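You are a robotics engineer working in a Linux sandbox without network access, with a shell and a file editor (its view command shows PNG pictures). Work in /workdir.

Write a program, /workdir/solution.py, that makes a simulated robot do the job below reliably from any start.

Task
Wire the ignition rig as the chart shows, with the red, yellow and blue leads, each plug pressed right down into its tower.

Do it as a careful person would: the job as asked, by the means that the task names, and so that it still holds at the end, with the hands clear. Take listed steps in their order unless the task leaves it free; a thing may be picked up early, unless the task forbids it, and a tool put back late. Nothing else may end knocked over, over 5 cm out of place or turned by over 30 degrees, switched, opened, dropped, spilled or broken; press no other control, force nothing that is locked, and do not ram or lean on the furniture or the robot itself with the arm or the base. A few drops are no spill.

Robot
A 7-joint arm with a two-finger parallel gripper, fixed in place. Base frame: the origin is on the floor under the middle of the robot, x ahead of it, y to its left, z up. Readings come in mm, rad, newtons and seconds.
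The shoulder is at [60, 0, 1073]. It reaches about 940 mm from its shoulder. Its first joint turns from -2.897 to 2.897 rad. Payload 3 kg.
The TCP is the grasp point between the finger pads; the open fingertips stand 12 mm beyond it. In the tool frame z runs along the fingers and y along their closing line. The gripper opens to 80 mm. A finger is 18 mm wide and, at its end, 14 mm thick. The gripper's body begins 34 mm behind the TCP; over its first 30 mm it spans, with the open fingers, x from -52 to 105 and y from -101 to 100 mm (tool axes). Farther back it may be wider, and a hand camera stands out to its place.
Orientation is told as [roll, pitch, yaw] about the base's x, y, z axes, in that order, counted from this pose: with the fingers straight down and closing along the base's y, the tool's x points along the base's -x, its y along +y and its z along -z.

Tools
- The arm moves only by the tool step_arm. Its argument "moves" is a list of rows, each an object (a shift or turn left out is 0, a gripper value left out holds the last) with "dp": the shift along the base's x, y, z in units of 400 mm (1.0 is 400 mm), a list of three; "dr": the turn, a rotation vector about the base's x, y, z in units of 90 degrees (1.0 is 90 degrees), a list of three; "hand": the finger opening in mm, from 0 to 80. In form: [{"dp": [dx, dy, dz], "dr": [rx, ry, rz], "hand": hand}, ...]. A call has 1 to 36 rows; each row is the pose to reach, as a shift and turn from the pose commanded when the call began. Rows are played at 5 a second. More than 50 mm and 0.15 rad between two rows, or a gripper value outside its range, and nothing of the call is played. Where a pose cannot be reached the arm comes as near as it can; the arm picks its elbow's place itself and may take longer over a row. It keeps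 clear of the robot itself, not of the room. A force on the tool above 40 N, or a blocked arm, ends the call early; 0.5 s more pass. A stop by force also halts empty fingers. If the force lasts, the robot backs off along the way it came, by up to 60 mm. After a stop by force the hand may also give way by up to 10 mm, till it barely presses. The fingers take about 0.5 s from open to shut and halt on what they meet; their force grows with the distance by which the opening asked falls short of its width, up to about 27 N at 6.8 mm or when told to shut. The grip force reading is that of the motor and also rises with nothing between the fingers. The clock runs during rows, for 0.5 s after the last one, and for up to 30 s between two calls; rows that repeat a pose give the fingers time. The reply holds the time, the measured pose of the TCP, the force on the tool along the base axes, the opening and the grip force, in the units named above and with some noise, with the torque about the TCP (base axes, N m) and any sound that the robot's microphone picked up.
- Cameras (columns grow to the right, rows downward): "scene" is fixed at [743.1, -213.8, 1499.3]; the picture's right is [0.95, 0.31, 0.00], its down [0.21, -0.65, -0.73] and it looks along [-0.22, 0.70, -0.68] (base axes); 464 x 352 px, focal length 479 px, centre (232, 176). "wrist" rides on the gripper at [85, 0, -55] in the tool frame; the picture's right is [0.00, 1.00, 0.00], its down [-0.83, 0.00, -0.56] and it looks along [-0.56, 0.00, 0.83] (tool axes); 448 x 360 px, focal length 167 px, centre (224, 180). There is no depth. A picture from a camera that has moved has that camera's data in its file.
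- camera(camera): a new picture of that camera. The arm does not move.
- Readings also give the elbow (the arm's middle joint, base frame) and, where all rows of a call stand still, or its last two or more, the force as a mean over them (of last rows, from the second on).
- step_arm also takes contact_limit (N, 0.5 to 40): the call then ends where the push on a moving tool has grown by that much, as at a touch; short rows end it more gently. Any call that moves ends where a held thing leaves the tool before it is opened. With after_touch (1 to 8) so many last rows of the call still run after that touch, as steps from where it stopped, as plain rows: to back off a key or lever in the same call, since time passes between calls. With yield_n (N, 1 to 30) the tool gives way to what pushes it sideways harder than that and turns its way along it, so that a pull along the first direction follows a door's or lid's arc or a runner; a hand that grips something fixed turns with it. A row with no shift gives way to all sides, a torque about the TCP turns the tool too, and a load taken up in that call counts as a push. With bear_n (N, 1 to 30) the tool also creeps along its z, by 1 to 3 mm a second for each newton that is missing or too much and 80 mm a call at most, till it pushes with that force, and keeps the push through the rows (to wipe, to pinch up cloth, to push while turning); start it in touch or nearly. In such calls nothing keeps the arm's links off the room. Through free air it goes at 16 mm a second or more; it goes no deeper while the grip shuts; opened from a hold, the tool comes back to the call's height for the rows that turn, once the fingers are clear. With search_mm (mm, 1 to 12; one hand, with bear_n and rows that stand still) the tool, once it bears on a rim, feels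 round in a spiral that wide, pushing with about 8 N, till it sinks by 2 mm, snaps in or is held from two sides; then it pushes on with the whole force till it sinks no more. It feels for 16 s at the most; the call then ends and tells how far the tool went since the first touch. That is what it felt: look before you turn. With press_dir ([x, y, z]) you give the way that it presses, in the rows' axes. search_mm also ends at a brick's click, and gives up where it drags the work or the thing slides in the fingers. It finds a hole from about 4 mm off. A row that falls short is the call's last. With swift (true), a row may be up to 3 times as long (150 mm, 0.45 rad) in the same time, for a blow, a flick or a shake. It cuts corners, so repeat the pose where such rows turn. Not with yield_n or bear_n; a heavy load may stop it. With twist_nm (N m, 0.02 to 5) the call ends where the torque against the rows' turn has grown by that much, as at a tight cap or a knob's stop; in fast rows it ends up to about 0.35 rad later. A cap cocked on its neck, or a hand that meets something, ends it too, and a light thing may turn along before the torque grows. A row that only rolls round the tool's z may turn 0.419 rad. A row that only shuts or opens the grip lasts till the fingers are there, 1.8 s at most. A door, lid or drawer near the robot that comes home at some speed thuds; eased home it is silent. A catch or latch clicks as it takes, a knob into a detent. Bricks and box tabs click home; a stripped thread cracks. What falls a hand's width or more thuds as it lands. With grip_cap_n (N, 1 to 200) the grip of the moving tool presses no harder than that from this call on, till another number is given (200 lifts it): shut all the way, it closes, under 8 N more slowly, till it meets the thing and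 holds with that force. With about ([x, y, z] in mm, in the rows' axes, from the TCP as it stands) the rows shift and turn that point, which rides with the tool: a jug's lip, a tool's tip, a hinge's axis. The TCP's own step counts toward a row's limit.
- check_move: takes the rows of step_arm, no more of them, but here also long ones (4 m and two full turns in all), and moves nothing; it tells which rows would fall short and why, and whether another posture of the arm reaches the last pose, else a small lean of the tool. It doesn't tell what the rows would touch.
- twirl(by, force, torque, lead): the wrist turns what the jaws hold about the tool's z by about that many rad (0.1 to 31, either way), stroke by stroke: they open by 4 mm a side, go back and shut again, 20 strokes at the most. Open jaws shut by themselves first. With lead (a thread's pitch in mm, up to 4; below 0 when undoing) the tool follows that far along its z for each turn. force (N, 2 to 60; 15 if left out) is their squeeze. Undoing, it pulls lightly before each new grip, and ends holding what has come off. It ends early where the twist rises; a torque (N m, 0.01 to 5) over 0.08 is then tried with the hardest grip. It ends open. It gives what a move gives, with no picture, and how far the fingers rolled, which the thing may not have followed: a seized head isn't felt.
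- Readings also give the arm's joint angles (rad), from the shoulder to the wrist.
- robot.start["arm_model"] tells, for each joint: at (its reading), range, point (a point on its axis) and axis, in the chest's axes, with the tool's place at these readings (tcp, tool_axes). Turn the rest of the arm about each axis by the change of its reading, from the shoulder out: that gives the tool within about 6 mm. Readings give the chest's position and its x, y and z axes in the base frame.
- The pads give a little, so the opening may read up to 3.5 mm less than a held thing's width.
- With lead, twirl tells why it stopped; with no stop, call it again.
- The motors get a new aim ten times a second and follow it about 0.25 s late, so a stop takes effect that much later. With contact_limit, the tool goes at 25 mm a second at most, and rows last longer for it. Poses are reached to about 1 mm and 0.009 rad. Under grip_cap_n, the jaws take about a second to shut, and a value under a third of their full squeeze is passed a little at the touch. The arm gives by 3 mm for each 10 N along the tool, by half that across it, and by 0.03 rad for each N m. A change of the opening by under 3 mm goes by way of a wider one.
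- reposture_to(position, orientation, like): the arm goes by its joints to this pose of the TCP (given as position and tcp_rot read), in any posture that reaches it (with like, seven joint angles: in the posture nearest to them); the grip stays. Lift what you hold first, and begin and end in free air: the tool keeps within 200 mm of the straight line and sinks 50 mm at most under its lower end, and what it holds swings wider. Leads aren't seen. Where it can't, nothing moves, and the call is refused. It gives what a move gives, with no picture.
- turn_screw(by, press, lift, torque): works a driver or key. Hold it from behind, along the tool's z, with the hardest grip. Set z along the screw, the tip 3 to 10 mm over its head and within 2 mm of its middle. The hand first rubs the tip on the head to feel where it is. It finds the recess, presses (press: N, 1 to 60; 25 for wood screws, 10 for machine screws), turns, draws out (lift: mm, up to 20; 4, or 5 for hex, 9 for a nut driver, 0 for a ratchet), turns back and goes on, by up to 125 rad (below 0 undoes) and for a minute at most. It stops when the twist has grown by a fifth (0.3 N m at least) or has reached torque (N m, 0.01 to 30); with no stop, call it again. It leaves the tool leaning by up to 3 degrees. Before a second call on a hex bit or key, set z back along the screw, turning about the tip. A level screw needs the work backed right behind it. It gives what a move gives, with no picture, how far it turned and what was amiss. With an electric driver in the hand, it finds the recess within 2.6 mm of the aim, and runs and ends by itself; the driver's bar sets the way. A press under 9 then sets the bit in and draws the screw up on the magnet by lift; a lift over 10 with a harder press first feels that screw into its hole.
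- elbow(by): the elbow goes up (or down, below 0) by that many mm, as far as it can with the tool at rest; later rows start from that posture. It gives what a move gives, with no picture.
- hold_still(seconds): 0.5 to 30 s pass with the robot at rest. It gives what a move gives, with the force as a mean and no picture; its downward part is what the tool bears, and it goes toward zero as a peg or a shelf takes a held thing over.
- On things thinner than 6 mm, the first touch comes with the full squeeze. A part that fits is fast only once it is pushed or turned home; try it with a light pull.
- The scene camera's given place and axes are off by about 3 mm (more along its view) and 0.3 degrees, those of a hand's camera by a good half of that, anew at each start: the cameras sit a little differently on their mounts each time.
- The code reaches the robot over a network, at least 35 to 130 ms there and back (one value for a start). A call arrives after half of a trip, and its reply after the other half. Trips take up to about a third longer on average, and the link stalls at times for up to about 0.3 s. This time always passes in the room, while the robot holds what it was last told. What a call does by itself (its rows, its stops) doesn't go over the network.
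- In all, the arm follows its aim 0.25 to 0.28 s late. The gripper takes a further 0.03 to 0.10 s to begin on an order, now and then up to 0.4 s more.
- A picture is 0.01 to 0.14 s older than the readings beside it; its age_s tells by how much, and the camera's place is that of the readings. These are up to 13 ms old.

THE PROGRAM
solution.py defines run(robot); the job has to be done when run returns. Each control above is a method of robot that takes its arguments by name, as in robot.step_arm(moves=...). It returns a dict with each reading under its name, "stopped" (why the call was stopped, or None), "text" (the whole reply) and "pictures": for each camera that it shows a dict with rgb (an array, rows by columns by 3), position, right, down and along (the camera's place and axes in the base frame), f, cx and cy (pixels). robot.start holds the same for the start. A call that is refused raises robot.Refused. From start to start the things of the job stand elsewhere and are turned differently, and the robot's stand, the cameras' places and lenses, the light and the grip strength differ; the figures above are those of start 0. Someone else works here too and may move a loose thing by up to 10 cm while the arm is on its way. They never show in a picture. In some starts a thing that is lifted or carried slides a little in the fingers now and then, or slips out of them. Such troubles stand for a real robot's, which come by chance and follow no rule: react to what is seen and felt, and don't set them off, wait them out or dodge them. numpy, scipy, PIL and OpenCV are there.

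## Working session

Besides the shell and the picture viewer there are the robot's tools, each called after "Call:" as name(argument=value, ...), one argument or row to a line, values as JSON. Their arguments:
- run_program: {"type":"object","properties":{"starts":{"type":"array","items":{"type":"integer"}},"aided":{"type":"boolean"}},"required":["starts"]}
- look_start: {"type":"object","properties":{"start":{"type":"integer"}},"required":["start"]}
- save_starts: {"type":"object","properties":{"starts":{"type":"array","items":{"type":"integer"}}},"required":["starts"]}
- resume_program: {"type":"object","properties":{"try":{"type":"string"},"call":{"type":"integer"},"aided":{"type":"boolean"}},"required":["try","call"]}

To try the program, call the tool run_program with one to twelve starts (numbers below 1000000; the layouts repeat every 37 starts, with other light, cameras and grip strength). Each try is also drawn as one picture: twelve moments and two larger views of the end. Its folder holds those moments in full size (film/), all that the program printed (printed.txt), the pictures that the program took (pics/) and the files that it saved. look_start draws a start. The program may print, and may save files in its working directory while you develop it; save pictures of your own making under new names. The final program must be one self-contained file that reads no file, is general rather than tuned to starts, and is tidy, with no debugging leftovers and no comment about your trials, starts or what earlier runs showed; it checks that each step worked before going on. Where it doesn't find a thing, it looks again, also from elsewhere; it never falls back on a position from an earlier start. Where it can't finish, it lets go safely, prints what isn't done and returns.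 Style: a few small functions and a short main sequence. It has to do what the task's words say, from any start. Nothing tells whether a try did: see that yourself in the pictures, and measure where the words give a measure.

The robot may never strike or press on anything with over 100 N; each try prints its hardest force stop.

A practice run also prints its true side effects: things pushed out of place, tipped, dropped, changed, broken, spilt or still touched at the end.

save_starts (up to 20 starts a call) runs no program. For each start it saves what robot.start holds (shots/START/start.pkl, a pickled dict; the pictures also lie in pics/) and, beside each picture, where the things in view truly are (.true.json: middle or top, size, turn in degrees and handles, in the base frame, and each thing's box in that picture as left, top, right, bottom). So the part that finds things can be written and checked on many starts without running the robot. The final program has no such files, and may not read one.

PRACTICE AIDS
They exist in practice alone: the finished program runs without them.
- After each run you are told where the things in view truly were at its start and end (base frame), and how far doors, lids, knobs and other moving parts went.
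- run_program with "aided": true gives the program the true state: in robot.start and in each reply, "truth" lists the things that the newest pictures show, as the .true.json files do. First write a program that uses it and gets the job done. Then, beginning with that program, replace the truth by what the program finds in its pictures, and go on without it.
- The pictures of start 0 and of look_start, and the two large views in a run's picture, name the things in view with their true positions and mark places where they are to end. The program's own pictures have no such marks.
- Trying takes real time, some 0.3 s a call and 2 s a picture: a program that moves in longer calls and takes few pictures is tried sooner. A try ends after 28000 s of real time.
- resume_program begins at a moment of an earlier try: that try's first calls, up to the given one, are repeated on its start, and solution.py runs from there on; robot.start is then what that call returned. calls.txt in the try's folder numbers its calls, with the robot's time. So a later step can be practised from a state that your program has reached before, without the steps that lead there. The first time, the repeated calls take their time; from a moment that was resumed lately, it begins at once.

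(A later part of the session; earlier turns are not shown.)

```bash
cd /workdir; cat src/g_act.py src/h_main.py src/x_debug.py
```

```text
# ---------------------------------------------------------------- handling a plug

HANGING_HEIGHT, LANDING_HEIGHT = 360, 150


def load_points(grip):
    """Points on the fingers and on the plug that they hold (tool frame)."""
    return np.vstack([finger_points(16), apply(np.linalg.inv(grip), PLUG_POINTS)])


def is_clear(world, grip, corners):
    poses = np.array([tool for ends in zip(corners, corners[1:]) for tool in between(*ends, 10)])
    return world.room(poses, HAND_POINTS).min() > 12 and world.room(poses, load_points(grip)).min() > 8


def raised(world, grip, tools, lowest):
    """The poses, raised until the hand can carry a plug between them."""
    for height in lowest + np.arange(0, 150, 10):
        corners = [at_height(tool, height) for tool in tools]
        if is_clear(world, grip, corners):
            break
    return corners


def carry_way(world, plan):
    """Corners of the way from the pick to above the holder; a tower is come at from the cable's side."""
    place, job = plan.socket @ plan.grip, plan.job
    start, lowest = world.local(plan.pick[:3, 3]), place[2, 3] + PIN_LENGTH + 12
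    if job.hang is not None:
        x, y, _ = world.local(np.vstack([world.leads[job.colour], plan.pick[:3, 3]])).mean(0)
        airy = [within_reach(pose(apply(world.rig, point), tool[:3, :3])) for point, tool in (
            ((x, np.clip(y, -130, start[1]), HANGING_HEIGHT), plan.pick),
            ((*job.end[:2], HANGING_HEIGHT), place), ((*job.end[:2], LANDING_HEIGHT), place))]
        return [lift(50) @ plan.pick, *airy, lift(100) @ place, at_height(place, lowest)]
    lane = world.rig[:3, 1] * np.sign(world.outlet(plan.socket)) * np.clip(abs(start[1]), 25, 50)
    corners = [plan.pick, pose(lane) @ place, place] if job.holder in TOWERS else [plan.pick, place]
    return raised(world, plan.grip, corners, max(lowest, plan.pick[2, 3] + 22))


def reachable(arm, world, plan):
    before = plan.pick @ lift(-APPROACH)
    free = world.without(plan.job.source)
    way = carry_way(free, plan)
    return is_clear(free, plan.grip, way) and arm.reaches(*way_over(world, arm.aim, before), plan.pick, *way,
                                                          plan.socket @ plan.grip)


def let_go(arm, opening=PICK_OPENING):
    arm.set_fingers(opening)
    arm.move(arm.aim @ lift(-APPROACH), step=8)


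def holds_boot(arm):
    return 13 < arm.reading['gripper_width'] < 18


def pick_up(arm, world, plan):
    """Grips the plug and lifts it a little; gives the tool's pose in the plug's frame."""
    job = plan.job
    travel(arm, world, plan.pick @ lift(-APPROACH), PICK_OPENING)
    pixels = Silhouettes([View(arm.picture(), world.rig, world.gains)], job.colour, middle_of(job.plug))
    note('pre', job.colour, job.plug, round(pixels.agreement(job.plug), 2))  #DBG
    if pixels.agreement(job.plug) < .7:
        raise Trouble('the plug is not where it was seen')
    arm.move(plan.pick @ lift(-25), step=10)
    arm.move(plan.pick, step=5, contact_limit=8)
    if np.linalg.norm(arm.tool[:3, 3] - plan.pick[:3, 3]) > 4:
        note('touch', (np.linalg.inv(plan.pick) @ arm.tool)[:3, 3].round(1))  #DBG
        let_go(arm)
        raise Trouble('the fingers met something beside the plug')
    arm.set_fingers(0)
    note('shut', arm.reading['gripper_width'], (np.linalg.inv(plan.pick) @ arm.tool)[:3, 3].round(1))  #DBG
    grip = plan.grip @ pose((np.linalg.inv(plan.pick) @ arm.tool)[:3, 3] * (1, 0, 1))
    if holds_boot(arm):
        world.seated.pop(job.source, None)
        lifted = arm.move(lift(22) @ arm.aim, step=4, contact_limit=28 if world.is_stuck_in(job.plug) else 10)
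        arm.has_heard('pop')
        if lifted and holds_boot(arm):
            return grip
    let_go(arm)
    raise Trouble('the plug did not come with the fingers')


def lay_down(arm, world, plan):
    """Puts the held plug on a free place of the board nearby."""
    spot = free_spot(world, plan.job.colour, world.local(arm.tool[:3, 3]))
    tools = lift(np.arange(-10, 120, 2)) @ pose(apply(world.rig, spot), plan.pick[:3, :3])
    low = tools[np.argmax(world.room(tools, np.vstack([HAND_POINTS, load_points(plan.grip)])) > 3)]
    if holds_boot(arm):
        arm.move(*raised(world, plan.grip, [arm.aim, low], arm.aim[2, 3]), low, step=15, contact_limit=8)
    let_go(arm)


def insert(arm, socket, grip):
    """Feels the held plug into a tower and presses; gives how far it then stands above its seat."""
    above = lift(PIN_LENGTH + 8) @ socket
    tip = apply(np.linalg.inv(grip), (0, 0, -PIN_LENGTH))
    arm.move(above @ grip, step=8, contact_limit=8)
    start = pose(apply(above @ grip, tip) - apply(arm.tool, tip)) @ arm.aim
    arm.picture()  #DBG
    note('hold', _D['colour'], arm.tool @ np.linalg.inv(grip), arm.reading['gripper_width'])  #DBG
    arm.has_heard('snap')

    def state(what):  #DBG
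        note(what, (np.linalg.inv(socket) @ arm.tool @ np.linalg.inv(grip))[:3, 3].round(1), np.round(arm.reading['wrist_force']))  #DBG

    arm.move(start, lift(-PIN_LENGTH - 10) @ start, step=3, contact_limit=5)
    state('touch')  #DBG
    arm.play([arm.aim] * 6, bear_n=22, search_mm=6, press_dir=[0, 0, -1])
    state('search')  #DBG
    return apply(arm.tool, tip)[2] + PIN_LENGTH - socket[2, 3]


def press_down(arm, world, tower):
    """Presses on a tower's plug with the shut fingers, and notes whether it stands right down."""
    top = world.socket(tower)[:3, 3] + (0, 0, BOOT_LENGTH + 12)
    tools = pose(top, turn('z', bearing(top - SHOULDER) + np.arange(-60, 151, 15)) @ DOWN)
    tool = tools[np.argmax(np.minimum(world.room(tools, HAND_POINTS), 30) - reach_costs(tools)
                           - .02 * abs(wrist_yaw(tools) - wrist_yaw(arm.aim)))]
    travel(arm, world, lift(30) @ tool, 0)
    touched = not arm.move(lift(-5) @ tool, step=3, contact_limit=6)
    if touched:
        arm.play([arm.aim] * 10, bear_n=24, press_dir=[0, 0, -1])
    height = arm.tool[2, 3] - top[2]
    note('thumb', tower, touched, round(height, 1), np.round(arm.reading['wrist_force']))  #DBG
    arm.move(lift(50) @ tool, step=10)
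    if not touched:
        del world.seated[tower]
    elif abs(height) > 2:
        world.seated[tower] = world.seated[tower]._replace(final=False)


def transfer(arm, world, plan):
    """Takes a plug to its holder and presses it in."""
    job = plan.job
    _D['colour'] = job.colour  #DBG
    world.failed_picks.append(plan.pick)
    grip = pick_up(arm, world, plan)
    carried = arm.move(*carry_way(world, plan), step=15, contact_limit=8) and holds_boot(arm)
    height = insert(arm, plan.socket, grip) if carried else np.inf
    snapped = carried and arm.has_heard('snap')
    if not snapped and height > PIN_LENGTH - 5:
        lay_down(arm, world, plan)
        raise Trouble('the plug did not go in' if carried else 'the lead caught on something or slipped out')
    let_go(arm, RELEASE_OPENING)
    world.failed_picks.pop()
    world.leads[job.colour] = np.linspace(apply(plan.socket, (30, 0, OUTLET_HEIGHT)), apply(world.rig, job.end), 100)
    if job.holder in TOWERS:
        tidy = np.isfinite(hindrance(world, job.colour, job.holder, world.outlet(plan.socket)))
        world.seated[job.holder] = Seated(job.colour, plan.socket, bool(tidy))
        if not snapped:
            press_down(arm, world, job.holder)


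# ---------------------------------------------------------------- the job

WIRING = {'red': ('distributor centre', 'coil'), 'yellow': ('distributor 1', 'tester 1'), 'blue': ('distributor 2', 'tester 2')}
STEPS_PER_LEAD = 10


def places_to_look(world, colour):
    """Where the lead was last seen, twice, and then all over the board."""
    for _ in range(2):
        if len(world.leads[colour]):
            points = world.local(world.leads[colour])
            yield (*np.percentile(points[:, :2], (10, 90), axis=0).mean(0) + world.chance.uniform(-20, 20, 2), BOARD + 20)
    yield from ((x, y, BOARD + 20) for x, y in ((-250, 0), (0, -130), (250, 0), (0, 80)))


def locate(arm, world, colour, towers):
    """The loose plugs of a lead and the views that show them; notes plugs found standing in its towers."""
    wanted = sum(tower not in world.seated for tower in towers)
    plugs, views = [], []
    for look, place in enumerate(places_to_look(world, colour)):
        target = apply(world.rig, place)
        seen = survey(arm, world, target, 4, 260 - 50 * (look % 2), 100)
        points, depths = world.trace_leads(seen, target, 250)[colour]
        loose = world.clearance(points) > 6
        found = find_plugs(seen, colour, points[loose], depths[loose], wanted)
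        if len(found) >= len(plugs):
            plugs, views = found, seen
        if len(plugs) == wanted or (look and (plugs or wanted < 2)):
            break
    for tower in towers:
        for plug in [p for p in plugs if np.linalg.norm(p[:3, 3] - world.socket(tower)[:3, 3]) < 9 and p[2, 2] > .9]:
            world.seated[tower] = Seated(colour, plug, False)
            plugs = [p for p in plugs if p is not plug]
    return plugs, views


def look_closely(arm, world, job, views):
    """The job with its plug's pose measured from near by."""
    close = survey(arm, world, middle_of(job.plug), 3, 150, -60)
    pixels = Silhouettes(views + close, job.colour, middle_of(job.plug))
    plug = fit_plug(pixels, [job.plug])
    note('close', job.colour, plug, pixels.overlaps(plug).round(2))  #DBG
    if pixels.agreement(plug) < .8:
        world.seated.pop(job.source, None)
        raise Trouble('the plug is not where it was seen')
    return job._replace(plug=plug)


def advance(arm, world, colour, towers, patience):
    """Does the most promising job for a lead."""
    loose, views = locate(arm, world, colour, towers)
    keep('state', dict(world=world.__dict__, loose=loose, colour=colour))  #DBG
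    options = [next(plans(world, job), None) for job in jobs(world, colour, towers, loose, patience)]
    note('options', [None if plan is None else plan.job.holder.replace('distributor ', 'd').replace('tester ', 't').replace('block ', 'b') + ('H' if plan.job.hang else '') + f':{plan.cost:.0f}' for plan in options])  #DBG
    for best in sorted(filter(None, options), key=lambda plan: plan.cost):
        job = look_closely(arm, world, best.job, views)
        for plan in islice(plans(world, job), 20):
            if plan.cost < best.cost + 15 and reachable(arm, world, plan):
                note('plan', describe(world, plan))  #DBG
                return transfer(arm, world, plan)
    raise Trouble(f'no {colour} plug can be taken')


def inspect(arm, world):
    """Forgets the plugs that the hand camera does not see in their towers."""
    views = survey(arm, world, world.rig[:3, 3], 4, 200, 90)
    for tower, (colour, plug, _) in list(world.seated.items()):
        pixels = Silhouettes(views, colour, middle_of(plug))
        seen = fit_plug(pixels, [plug])
        note('inspect', colour, seen, round(pixels.agreement(seen), 2), (middle_of(seen) - middle_of(plug)).round(1))  #DBG
        if pixels.agreement(seen) < .75 or np.linalg.norm(middle_of(seen) - middle_of(plug)) > 4:
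            del world.seated[tower]


def open_towers(world, towers):
    return [tower for tower in towers if tower not in world.seated or not world.seated[tower].final]


def wire(arm, world, colour, towers):
    """Works on a lead until both its plugs are in."""
    for step in range(STEPS_PER_LEAD):
        if not open_towers(world, towers):
            return
        try:
            withdraw(arm, world)
            advance(arm, world, colour, towers, 28 + 2 * step)
            if arm.has_heard('pop'):
                for tower in list(world.seated):
                    press_down(arm, world, tower)
        except Trouble as trouble:
            note('TROUBLE', trouble)  #DBG
            _D['troubles'] = _D.get('troubles', 0) + 1  #DBG
            if 'can be taken' in str(trouble) or _D['troubles'] > 5:  #DBG
                return  #DBG


def run(robot):
    robot = watched(robot)  #DBG
    arm = Arm(robot)
    world = find_rig(arm)
    for _ in range(1):
        for colour, towers in WIRING.items():
            wire(arm, world, colour, towers)
        inspect(arm, world)
    withdraw(arm, world)
    for tower in open_towers(world, TOWERS):
        print(f'Not done: the plug for {tower} is not seated.')
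    finish(world)  #DBG


import pickle, time, copy
_D = dict(truth=[], n=0, log=[], kept=[], clock=0, t0=time.time())
np.set_printoptions(suppress=True, linewidth=200)


def _cmp(colour, plug):
    T = [t for t in _D['truth'] if t['name'] == colour + ' plug']
    c = apply(plug, (4.5, 0, 10))
    tilt = round(np.degrees(np.arccos(np.clip(plug[2, 2], -1, 1))))
    if not T:
        return f"at {apply(np.linalg.inv(_D['rig']), c).round()} tilt {tilt}"
    t = min(T, key=lambda t: np.linalg.norm(c - t['centre']))
    return f"at {apply(np.linalg.inv(_D['rig']), c).round()} out {bearing(plug[:3, 0] @ _D['rig'][:3, :3]):.0f} axis {bearing(plug[:3, 2] @ _D['rig'][:3, :3]):.0f} err {(c - t['centre']).round(1)} yaw{wrap(bearing(plug[:3, 0]) - t['yaw']):+.0f} tilt {tilt}/{t['tilt']}"


def note(*a):
    a = list(a)
    if a[0] == 'rig':
        _D['rig'] = rig_frames(a[1])
    if len(a) > 2 and isinstance(a[2], np.ndarray) and a[2].shape == (4, 4):
        a[2] = _cmp(a[1], a[2])
    with open('log.txt', 'a') as f:
        print(_D['n'], *a, file=f)


def keep(kind, data):
    if 'world' in data:
        data['world'] = dict(data['world'], seated={k: tuple(v) for k, v in data['world']['seated'].items()})
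    with open('kept.pkl', 'ab') as f:
        pickle.dump((kind, _D['n'], data, _D['truth']), f)


def describe(world, plan):
    g = plan.grip
    lean = lambda t: round(np.degrees(np.arccos(np.clip(-t[2, 2], -1, 1))))
    return (f"{plan.job.colour} {plan.job.source}->{plan.job.holder} end {plan.job.end[:2].round()}{' HANG' if plan.job.hang else ''} cost {plan.cost:.1f} from {world.local(middle_of(plan.job.plug)).round()} tcp {g[:3, 3].round()} spin {bearing(g[:3, 1]) - 90:.0f} "
            f"lean {lean(g)} picklean {lean(plan.pick)} outlet {wrap(bearing(plan.socket[:3, 0]) - bearing(world.rig[:3, 0])):.0f} "
            f"turn {wrist_yaw(plan.socket @ g) - wrist_yaw(plan.pick):.0f}")


def finish(world):
    print('seated', len(world.seated), 'clock', _D['clock'], 'calls', _D['n'], 'real', round(time.time() - _D['t0']))


def watched(robot):
    class Watched:
        start = robot.start
        Refused = robot.Refused

        def __getattr__(self, name):
            def call(**k):
                _D['n'] += 1
                r = getattr(robot, name)(**k)
                if name == 'camera':
                    _D['truth'] = r.get('truth', [])
                _D['clock'] = r.get('clock', _D['clock'])
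                if name == 'step_arm' and (r['stopped'] or 'heard' in r['text'] or 'short' in r['text']):
                    note('   !', str(r['stopped']).split('; the commanded')[0].replace('the force on the tool changed by as much as was asked', 'limit')[8:], [l for l in r['text'].splitlines() if 'heard' in l or 'short' in l], np.round(r['wrist_force']))
                return r
            return call
    return Watched()
```

Call:
run_program(
  starts=[8,9,11,16,24,27,1,3,20,22],
  aided=true,
)

```text
start 8: the program ran to its end; ended at 1102 s after 487 calls; force stops 0; side effects: none; picture: runs/014_start8/film.png
truly, at the start (base frame, mm): red lead middle [361.0, 632.0, 774.0]; red plug middle [386.0, 707.0, 778.0], turned 154.0 degrees; red plug middle [494.0, 629.0, 765.0], turned -148.0 degrees; yellow lead middle [409.0, 370.0, 770.0]; yellow plug middle [407.0, 459.0, 782.0], turned -134.0 degrees; yellow plug middle [515.0, 304.0, 776.0], turned 109.0 degrees; blue lead middle [707.0, 207.0, 765.0]; blue plug middle [733.0, 343.0, 778.0], turned -148.0 degrees; blue plug middle [781.0, 198.0, 762.0], turned -74.0 degrees; ignition board middle [474.0, 421.0, 756.0], turned -44.0 degrees; ignition rig middle [526.0, 475.0, 804.0], turned -44.0 degrees
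truly, at the end (base frame, mm): red lead middle [475.0, 594.0, 845.0]; red plug middle [450.0, 554.0, 864.0], turned 15.0 degrees; red plug middle [513.0, 490.0, 864.0], turned 108.0 degrees; yellow lead middle [515.0, 416.0, 856.0]; yellow plug middle [581.0, 416.0, 865.0], turned -149.0 degrees; yellow plug middle [489.0, 505.0, 864.0], turned -148.0 degrees; blue lead middle [482.0, 338.0, 770.0]; blue plug middle [479.0, 409.0, 769.0], turned 161.0 degrees; blue plug middle [502.0, 366.0, 764.0], turned -18.0 degrees; ignition rig middle [526.0, 475.0, 804.0], turned -44.0 degrees; ignition board middle [474.0, 421.0, 756.0], turned -44.0 degrees
Not done: the plug for distributor 2 is not seated.
Not done: the plug for tester 2 is not seated.
seated 4 clock 1101.8 calls 487 real 1117

start 9: the program ran to its end; ended at 780 s after 346 calls; force stops 0; side effects: none; picture: runs/014_start9/film.png
truly, at the start (base frame, mm): red lead middle [464.0, 619.0, 779.0]; red plug middle [469.0, 713.0, 765.0], turned -23.0 degrees; red plug middle [484.0, 648.0, 779.0], turned -35.0 degrees; yellow lead middle [527.0, 367.0, 769.0]; yellow plug middle [479.0, 467.0, 782.0], turned -130.0 degrees; yellow plug middle [607.0, 278.0, 776.0], turned 47.0 degrees; blue lead middle [771.0, 307.0, 770.0]; blue plug middle [794.0, 347.0, 779.0], turned 151.0 degrees; blue plug middle [894.0, 248.0, 765.0], turned 110.0 degrees; ignition board middle [549.0, 433.0, 756.0], turned -40.0 degrees; ignition rig middle [597.0, 490.0, 804.0], turned -40.0 degrees
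truly, at the end (base frame, mm): red lead middle [495.0, 516.0, 856.0]; red plug middle [582.0, 497.0, 864.0], turned -126.0 degrees; red plug middle [513.0, 558.0, 864.0], turned -68.0 degrees; yellow lead middle [578.0, 445.0, 853.0]; yellow plug middle [656.0, 436.0, 864.0], turned -153.0 degrees; yellow plug middle [557.0, 521.0, 864.0], turned 170.0 degrees; blue lead middle [691.0, 434.0, 843.0]; blue plug middle [692.0, 416.0, 864.0], turned 70.0 degrees; blue plug middle [613.0, 482.0, 864.0], turned 3.0 degrees; ignition rig middle [597.0, 491.0, 804.0], turned -40.0 degrees; ignition board middle [549.0, 433.0, 756.0], turned -40.0 degrees
seated 6 clock 780.0 calls 346 real 854

start 11: the program ran to its end; ended at 1093 s after 486 calls; force stops 0; side effects: none; picture: runs/014_start11/film.png
truly, at the start (base frame, mm): red lead middle [206.0, 583.0, 769.0]; red plug middle [103.0, 700.0, 764.0], turned -95.0 degrees; red plug middle [285.0, 610.0, 778.0], turned -19.0 degrees; yellow lead middle [269.0, 311.0, 772.0]; yellow plug middle [196.0, 416.0, 778.0], turned -97.0 degrees; yellow plug middle [393.0, 317.0, 782.0], turned -131.0 degrees; blue lead middle [649.0, 356.0, 772.0]; blue plug middle [622.0, 269.0, 775.0], turned 23.0 degrees; ignition rig middle [398.0, 437.0, 804.0], turned -41.0 degrees; ignition board middle [349.0, 381.0, 756.0], turned -41.0 degrees
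truly, at the end (base frame, mm): red lead middle [403.0, 439.0, 841.0]; red plug middle [319.0, 510.0, 864.0], turned -18.0 degrees; red plug middle [390.0, 451.0, 864.0], turned 46.0 degrees; yellow lead middle [377.0, 366.0, 842.0]; yellow plug middle [363.0, 464.0, 864.0], turned -87.0 degrees; yellow plug middle [456.0, 380.0, 864.0], turned -142.0 degrees; blue lead middle [486.0, 460.0, 847.0]; blue plug middle [409.0, 431.0, 864.0], turned 96.0 degrees; blue plug middle [492.0, 361.0, 864.0], turned 67.0 degrees; ignition rig middle [398.0, 437.0, 804.0], turned -41.0 degrees; ignition board middle [349.0, 381.0, 756.0], turned -41.0 degrees
seated 6 clock 1093.3 calls 486 real 1072

start 16: the program ran to its end; ended at 958 s after 425 calls; force stops 0; side effects: none; picture: runs/014_start16/film.png
truly, at the start (base frame, mm): red lead middle [271.0, 571.0, 763.0]; red plug middle [276.0, 580.0, 775.0], turned 85.0 degrees; red plug middle [406.0, 533.0, 778.0], turned -177.0 degrees; yellow lead middle [404.0, 258.0, 769.0]; yellow plug middle [328.0, 368.0, 777.0], turned -133.0 degrees; yellow plug middle [541.0, 220.0, 777.0], turned -133.0 degrees; blue lead middle [708.0, 196.0, 769.0]; blue plug middle [700.0, 282.0, 778.0], turned -176.0 degrees; blue plug middle [754.0, 239.0, 778.0], turned -26.0 degrees; ignition rig middle [536.0, 378.0, 804.0], turned -41.0 degrees; ignition board middle [487.0, 321.0, 756.0], turned -41.0 degrees
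truly, at the end (base frame, mm): red lead middle [500.0, 448.0, 857.0]; red plug middle [526.0, 393.0, 864.0], turned 68.0 degrees; red plug middle [455.0, 453.0, 864.0], turned 20.0 degrees; yellow lead middle [527.0, 299.0, 849.0]; yellow plug middle [498.0, 405.0, 864.0], turned -126.0 degrees; yellow plug middle [600.0, 320.0, 864.0], turned -75.0 degrees; blue lead middle [658.0, 322.0, 825.0]; blue plug middle [552.0, 368.0, 864.0], turned 1.0 degrees; blue plug middle [632.0, 296.0, 864.0], turned -36.0 degrees; ignition rig middle [536.0, 378.0, 804.0], turned -41.0 degrees; ignition board middle [487.0, 321.0, 756.0], turned -41.0 degrees
seated 6 clock 958.4 calls 425 real 1011

start 24: the program ran to its end; ended at 1583 s after 694 calls; force stops 0; side effects: none; picture: runs/014_start24/film.png
truly, at the start (base frame, mm): red lead middle [387.0, 467.0, 772.0]; red plug middle [392.0, 546.0, 778.0], turned -175.0 degrees; red plug middle [474.0, 506.0, 778.0], turned -52.0 degrees; yellow lead middle [453.0, 222.0, 770.0]; yellow plug middle [404.0, 318.0, 782.0], turned -138.0 degrees; yellow plug middle [535.0, 143.0, 776.0], turned 38.0 degrees; blue lead middle [771.0, 80.0, 765.0]; blue plug middle [726.0, 182.0, 778.0], turned -125.0 degrees; blue plug middle [792.0, 126.0, 778.0], turned -11.0 degrees; ignition rig middle [524.0, 323.0, 804.0], turned -49.0 degrees; ignition board middle [467.0, 274.0, 756.0], turned -49.0 degrees
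truly, at the end (base frame, mm): red lead middle [458.0, 441.0, 833.0]; red plug middle [515.0, 339.0, 864.0], turned 67.0 degrees; red plug middle [393.0, 497.0, 782.0], turned 73.0 degrees; yellow lead middle [514.0, 281.0, 858.0]; yellow plug middle [573.0, 260.0, 864.0], turned -160.0 degrees; yellow plug middle [489.0, 360.0, 864.0], turned 161.0 degrees; blue lead middle [629.0, 305.0, 847.0]; blue plug middle [538.0, 311.0, 864.0], turned -12.0 degrees; blue plug middle [602.0, 235.0, 864.0], turned 113.0 degrees; ignition rig middle [524.0, 323.0, 804.0], turned -49.0 degrees; ignition board middle [467.0, 274.0, 756.0], turned -49.0 degrees
Not done: the plug for coil is not seated.
seated 5 clock 1583.3 calls 694 real 1404

start 27: the program ran to its end; ended at 990 s after 418 calls; force stops 0; side effects: none; picture: runs/014_start27/film.png
truly, at the start (base frame, mm): red lead middle [215.0, 641.0, 775.0]; red plug middle [176.0, 701.0, 778.0], turned -107.0 degrees; red plug middle [295.0, 685.0, 778.0], turned 113.0 degrees; yellow lead middle [328.0, 326.0, 773.0]; yellow plug middle [247.0, 424.0, 778.0], turned -36.0 degrees; yellow plug middle [426.0, 350.0, 782.0], turned -134.0 degrees; blue lead middle [578.0, 254.0, 767.0]; blue plug middle [539.0, 308.0, 778.0], turned 44.0 degrees; blue plug middle [678.0, 246.0, 776.0], turned 149.0 degrees; ignition board middle [386.0, 416.0, 756.0], turned -45.0 degrees; ignition rig middle [439.0, 469.0, 804.0], turned -45.0 degrees
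truly, at the end (base frame, mm): red lead middle [392.0, 544.0, 868.0]; red plug middle [431.0, 483.0, 864.0], turned 46.0 degrees; red plug middle [364.0, 549.0, 864.0], turned 2.0 degrees; yellow lead middle [412.0, 398.0, 850.0]; yellow plug middle [407.0, 498.0, 864.0], turned -79.0 degrees; yellow plug middle [492.0, 409.0, 864.0], turned -150.0 degrees; blue lead middle [483.0, 410.0, 876.0]; blue plug middle [454.0, 459.0, 864.0], turned -2.0 degrees; blue plug middle [528.0, 387.0, 864.0], turned 63.0 degrees; ignition rig middle [439.0, 469.0, 804.0], turned -45.0 degrees; ignition board middle [386.0, 416.0, 756.0], turned -45.0 degrees
seated 6 clock 990.4 calls 418 real 1010

start 1: the program ran to its end; ended at 1325 s after 615 calls; force stops 0; side effects: none; picture: runs/014_start1/film.png
truly, at the start (base frame, mm): red lead middle [735.0, 90.0, 767.0]; red plug middle [809.0, 178.0, 763.0], turned -70.0 degrees; red plug middle [787.0, -11.0, 765.0], turned 140.0 degrees; yellow lead middle [602.0, -177.0, 777.0]; yellow plug middle [606.0, -37.0, 782.0], turned -179.0 degrees; yellow plug middle [672.0, -302.0, 775.0], turned -164.0 degrees; blue lead middle [728.0, -325.0, 767.0]; blue plug middle [757.0, -331.0, 777.0], turned 4.0 degrees; blue plug middle [788.0, -405.0, 765.0], turned 126.0 degrees
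truly, at the end (base frame, mm): red lead middle [774.0, -67.0, 835.0]; red plug middle [704.0, 0.0, 864.0], turned -23.0 degrees; red plug middle [706.0, -93.0, 864.0], turned 18.0 degrees; yellow lead middle [713.0, -160.0, 855.0]; yellow plug middle [703.0, -65.0, 865.0], turned -58.0 degrees; yellow plug middle [706.0, -190.0, 864.0], turned 27.0 degrees; blue lead middle [687.0, -198.0, 855.0]; blue plug middle [706.0, -230.0, 864.0], turned 23.0 degrees; blue plug middle [704.0, -128.0, 864.0], turned -52.0 degrees; ignition rig middle [701.0, -110.0, 804.0], turned -89.0 degrees; ignition board middle [626.0, -111.0, 756.0], turned -89.0 degrees; wiring chart middle [930.0, -122.0, 873.0], turned -93.0 degrees
seated 6 clock 1325.2 calls 615 real 1241

start 3: the program ran to its end; ended at 1356 s after 599 calls; force stops 0; side effects: none; picture: runs/014_start3/film.png
truly, at the start (base frame, mm): red lead middle [360.0, 597.0, 768.0]; red plug middle [418.0, 663.0, 778.0], turned 76.0 degrees; red plug middle [413.0, 486.0, 778.0], turned -148.0 degrees; yellow lead middle [459.0, 328.0, 769.0]; yellow plug middle [395.0, 429.0, 778.0], turned -125.0 degrees; yellow plug middle [573.0, 239.0, 776.0], turned 90.0 degrees; blue lead middle [784.0, 167.0, 776.0]; blue plug middle [794.0, 322.0, 766.0], turned -74.0 degrees; blue plug middle [825.0, 135.0, 761.0], turned -101.0 degrees; ignition rig middle [585.0, 397.0, 804.0], turned -45.0 degrees; ignition board middle [532.0, 344.0, 756.0], turned -45.0 degrees
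truly, at the end (base frame, mm): red lead middle [584.0, 479.0, 819.0]; red plug middle [578.0, 408.0, 865.0], turned -9.0 degrees; red plug middle [507.0, 480.0, 864.0], turned 70.0 degrees; yellow lead middle [543.0, 337.0, 848.0]; yellow plug middle [548.0, 428.0, 864.0], turned -143.0 degrees; yellow plug middle [639.0, 339.0, 865.0], turned -160.0 degrees; blue lead middle [597.0, 301.0, 788.0]; blue plug middle [579.0, 296.0, 779.0], turned -44.0 degrees; blue plug middle [522.0, 376.0, 800.0], turned -114.0 degrees; ignition rig middle [585.0, 398.0, 804.0], turned -45.0 degrees; ignition board middle [532.0, 344.0, 756.0], turned -45.0 degrees
Not done: the plug for distributor 2 is not seated.
Not done: the plug for tester 2 is not seated.
seated 4 clock 1356.1 calls 599 real 1333

start 20: the program ran to its end; ended at 1085 s after 499 calls; force stops 0; side effects: none; picture: runs/014_start20/film.png
truly, at the start (base frame, mm): red lead middle [287.0, 598.0, 768.0]; red plug middle [301.0, 664.0, 777.0], turned 13.0 degrees; red plug middle [336.0, 640.0, 778.0], turned -111.0 degrees; yellow lead middle [364.0, 307.0, 772.0]; yellow plug middle [318.0, 428.0, 782.0], turned -135.0 degrees; yellow plug middle [452.0, 276.0, 779.0], turned -81.0 degrees; blue lead middle [639.0, 201.0, 763.0]; blue plug middle [608.0, 332.0, 778.0], turned -165.0 degrees; blue plug middle [733.0, 171.0, 762.0], turned -47.0 degrees; ignition rig middle [438.0, 439.0, 804.0], turned -46.0 degrees; ignition board middle [384.0, 387.0, 756.0], turned -46.0 degrees
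truly, at the end (base frame, mm): red lead middle [411.0, 504.0, 823.0]; red plug middle [364.0, 521.0, 865.0], turned 17.0 degrees; red plug middle [429.0, 454.0, 864.0], turned 54.0 degrees; yellow lead middle [390.0, 413.0, 843.0]; yellow plug middle [490.0, 382.0, 864.0], turned 162.0 degrees; yellow plug middle [401.0, 474.0, 864.0], turned 173.0 degrees; blue lead middle [477.0, 377.0, 854.0]; blue plug middle [524.0, 356.0, 864.0], turned 73.0 degrees; blue plug middle [453.0, 427.0, 864.0], turned -17.0 degrees; ignition rig middle [438.0, 439.0, 804.0], turned -46.0 degrees; ignition board middle [384.0, 387.0, 756.0], turned -46.0 degrees
seated 6 clock 1085.0 calls 499 real 1032

start 22: the program ran to its end; ended at 1282 s after 547 calls; force stops 1, the hardest at 40 N; side effects: none; picture: runs/014_start22/film.png
truly, at the start (base frame, mm): red lead middle [261.0, 716.0, 764.0]; red plug middle [268.0, 776.0, 775.0], turned 112.0 degrees; yellow lead middle [457.0, 437.0, 763.0]; yellow plug middle [326.0, 491.0, 769.0], turned 81.0 degrees; yellow plug middle [559.0, 388.0, 765.0], turned -14.0 degrees; blue lead middle [673.0, 361.0, 775.0]; blue plug middle [687.0, 437.0, 777.0], turned 15.0 degrees; blue plug middle [722.0, 244.0, 778.0], turned 115.0 degrees; ignition board middle [469.0, 475.0, 756.0], turned -45.0 degrees
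truly, at the end (base frame, mm): red lead middle [465.0, 618.0, 848.0]; red plug middle [513.0, 544.0, 864.0], turned 64.0 degrees; red plug middle [448.0, 608.0, 864.0], turned 15.0 degrees; yellow lead middle [512.0, 532.0, 879.0]; yellow plug middle [576.0, 472.0, 864.0], turned 168.0 degrees; yellow plug middle [485.0, 563.0, 864.0], turned 166.0 degrees; blue lead middle [619.0, 483.0, 834.0]; blue plug middle [537.0, 518.0, 864.0], turned 1.0 degrees; blue plug middle [610.0, 446.0, 866.0], turned 74.0 degrees; ignition rig middle [522.0, 528.0, 804.0], turned -45.0 degrees; ignition board middle [470.0, 475.0, 756.0], turned -45.0 degrees
seated 6 clock 1282.5 calls 547 real 1333
```

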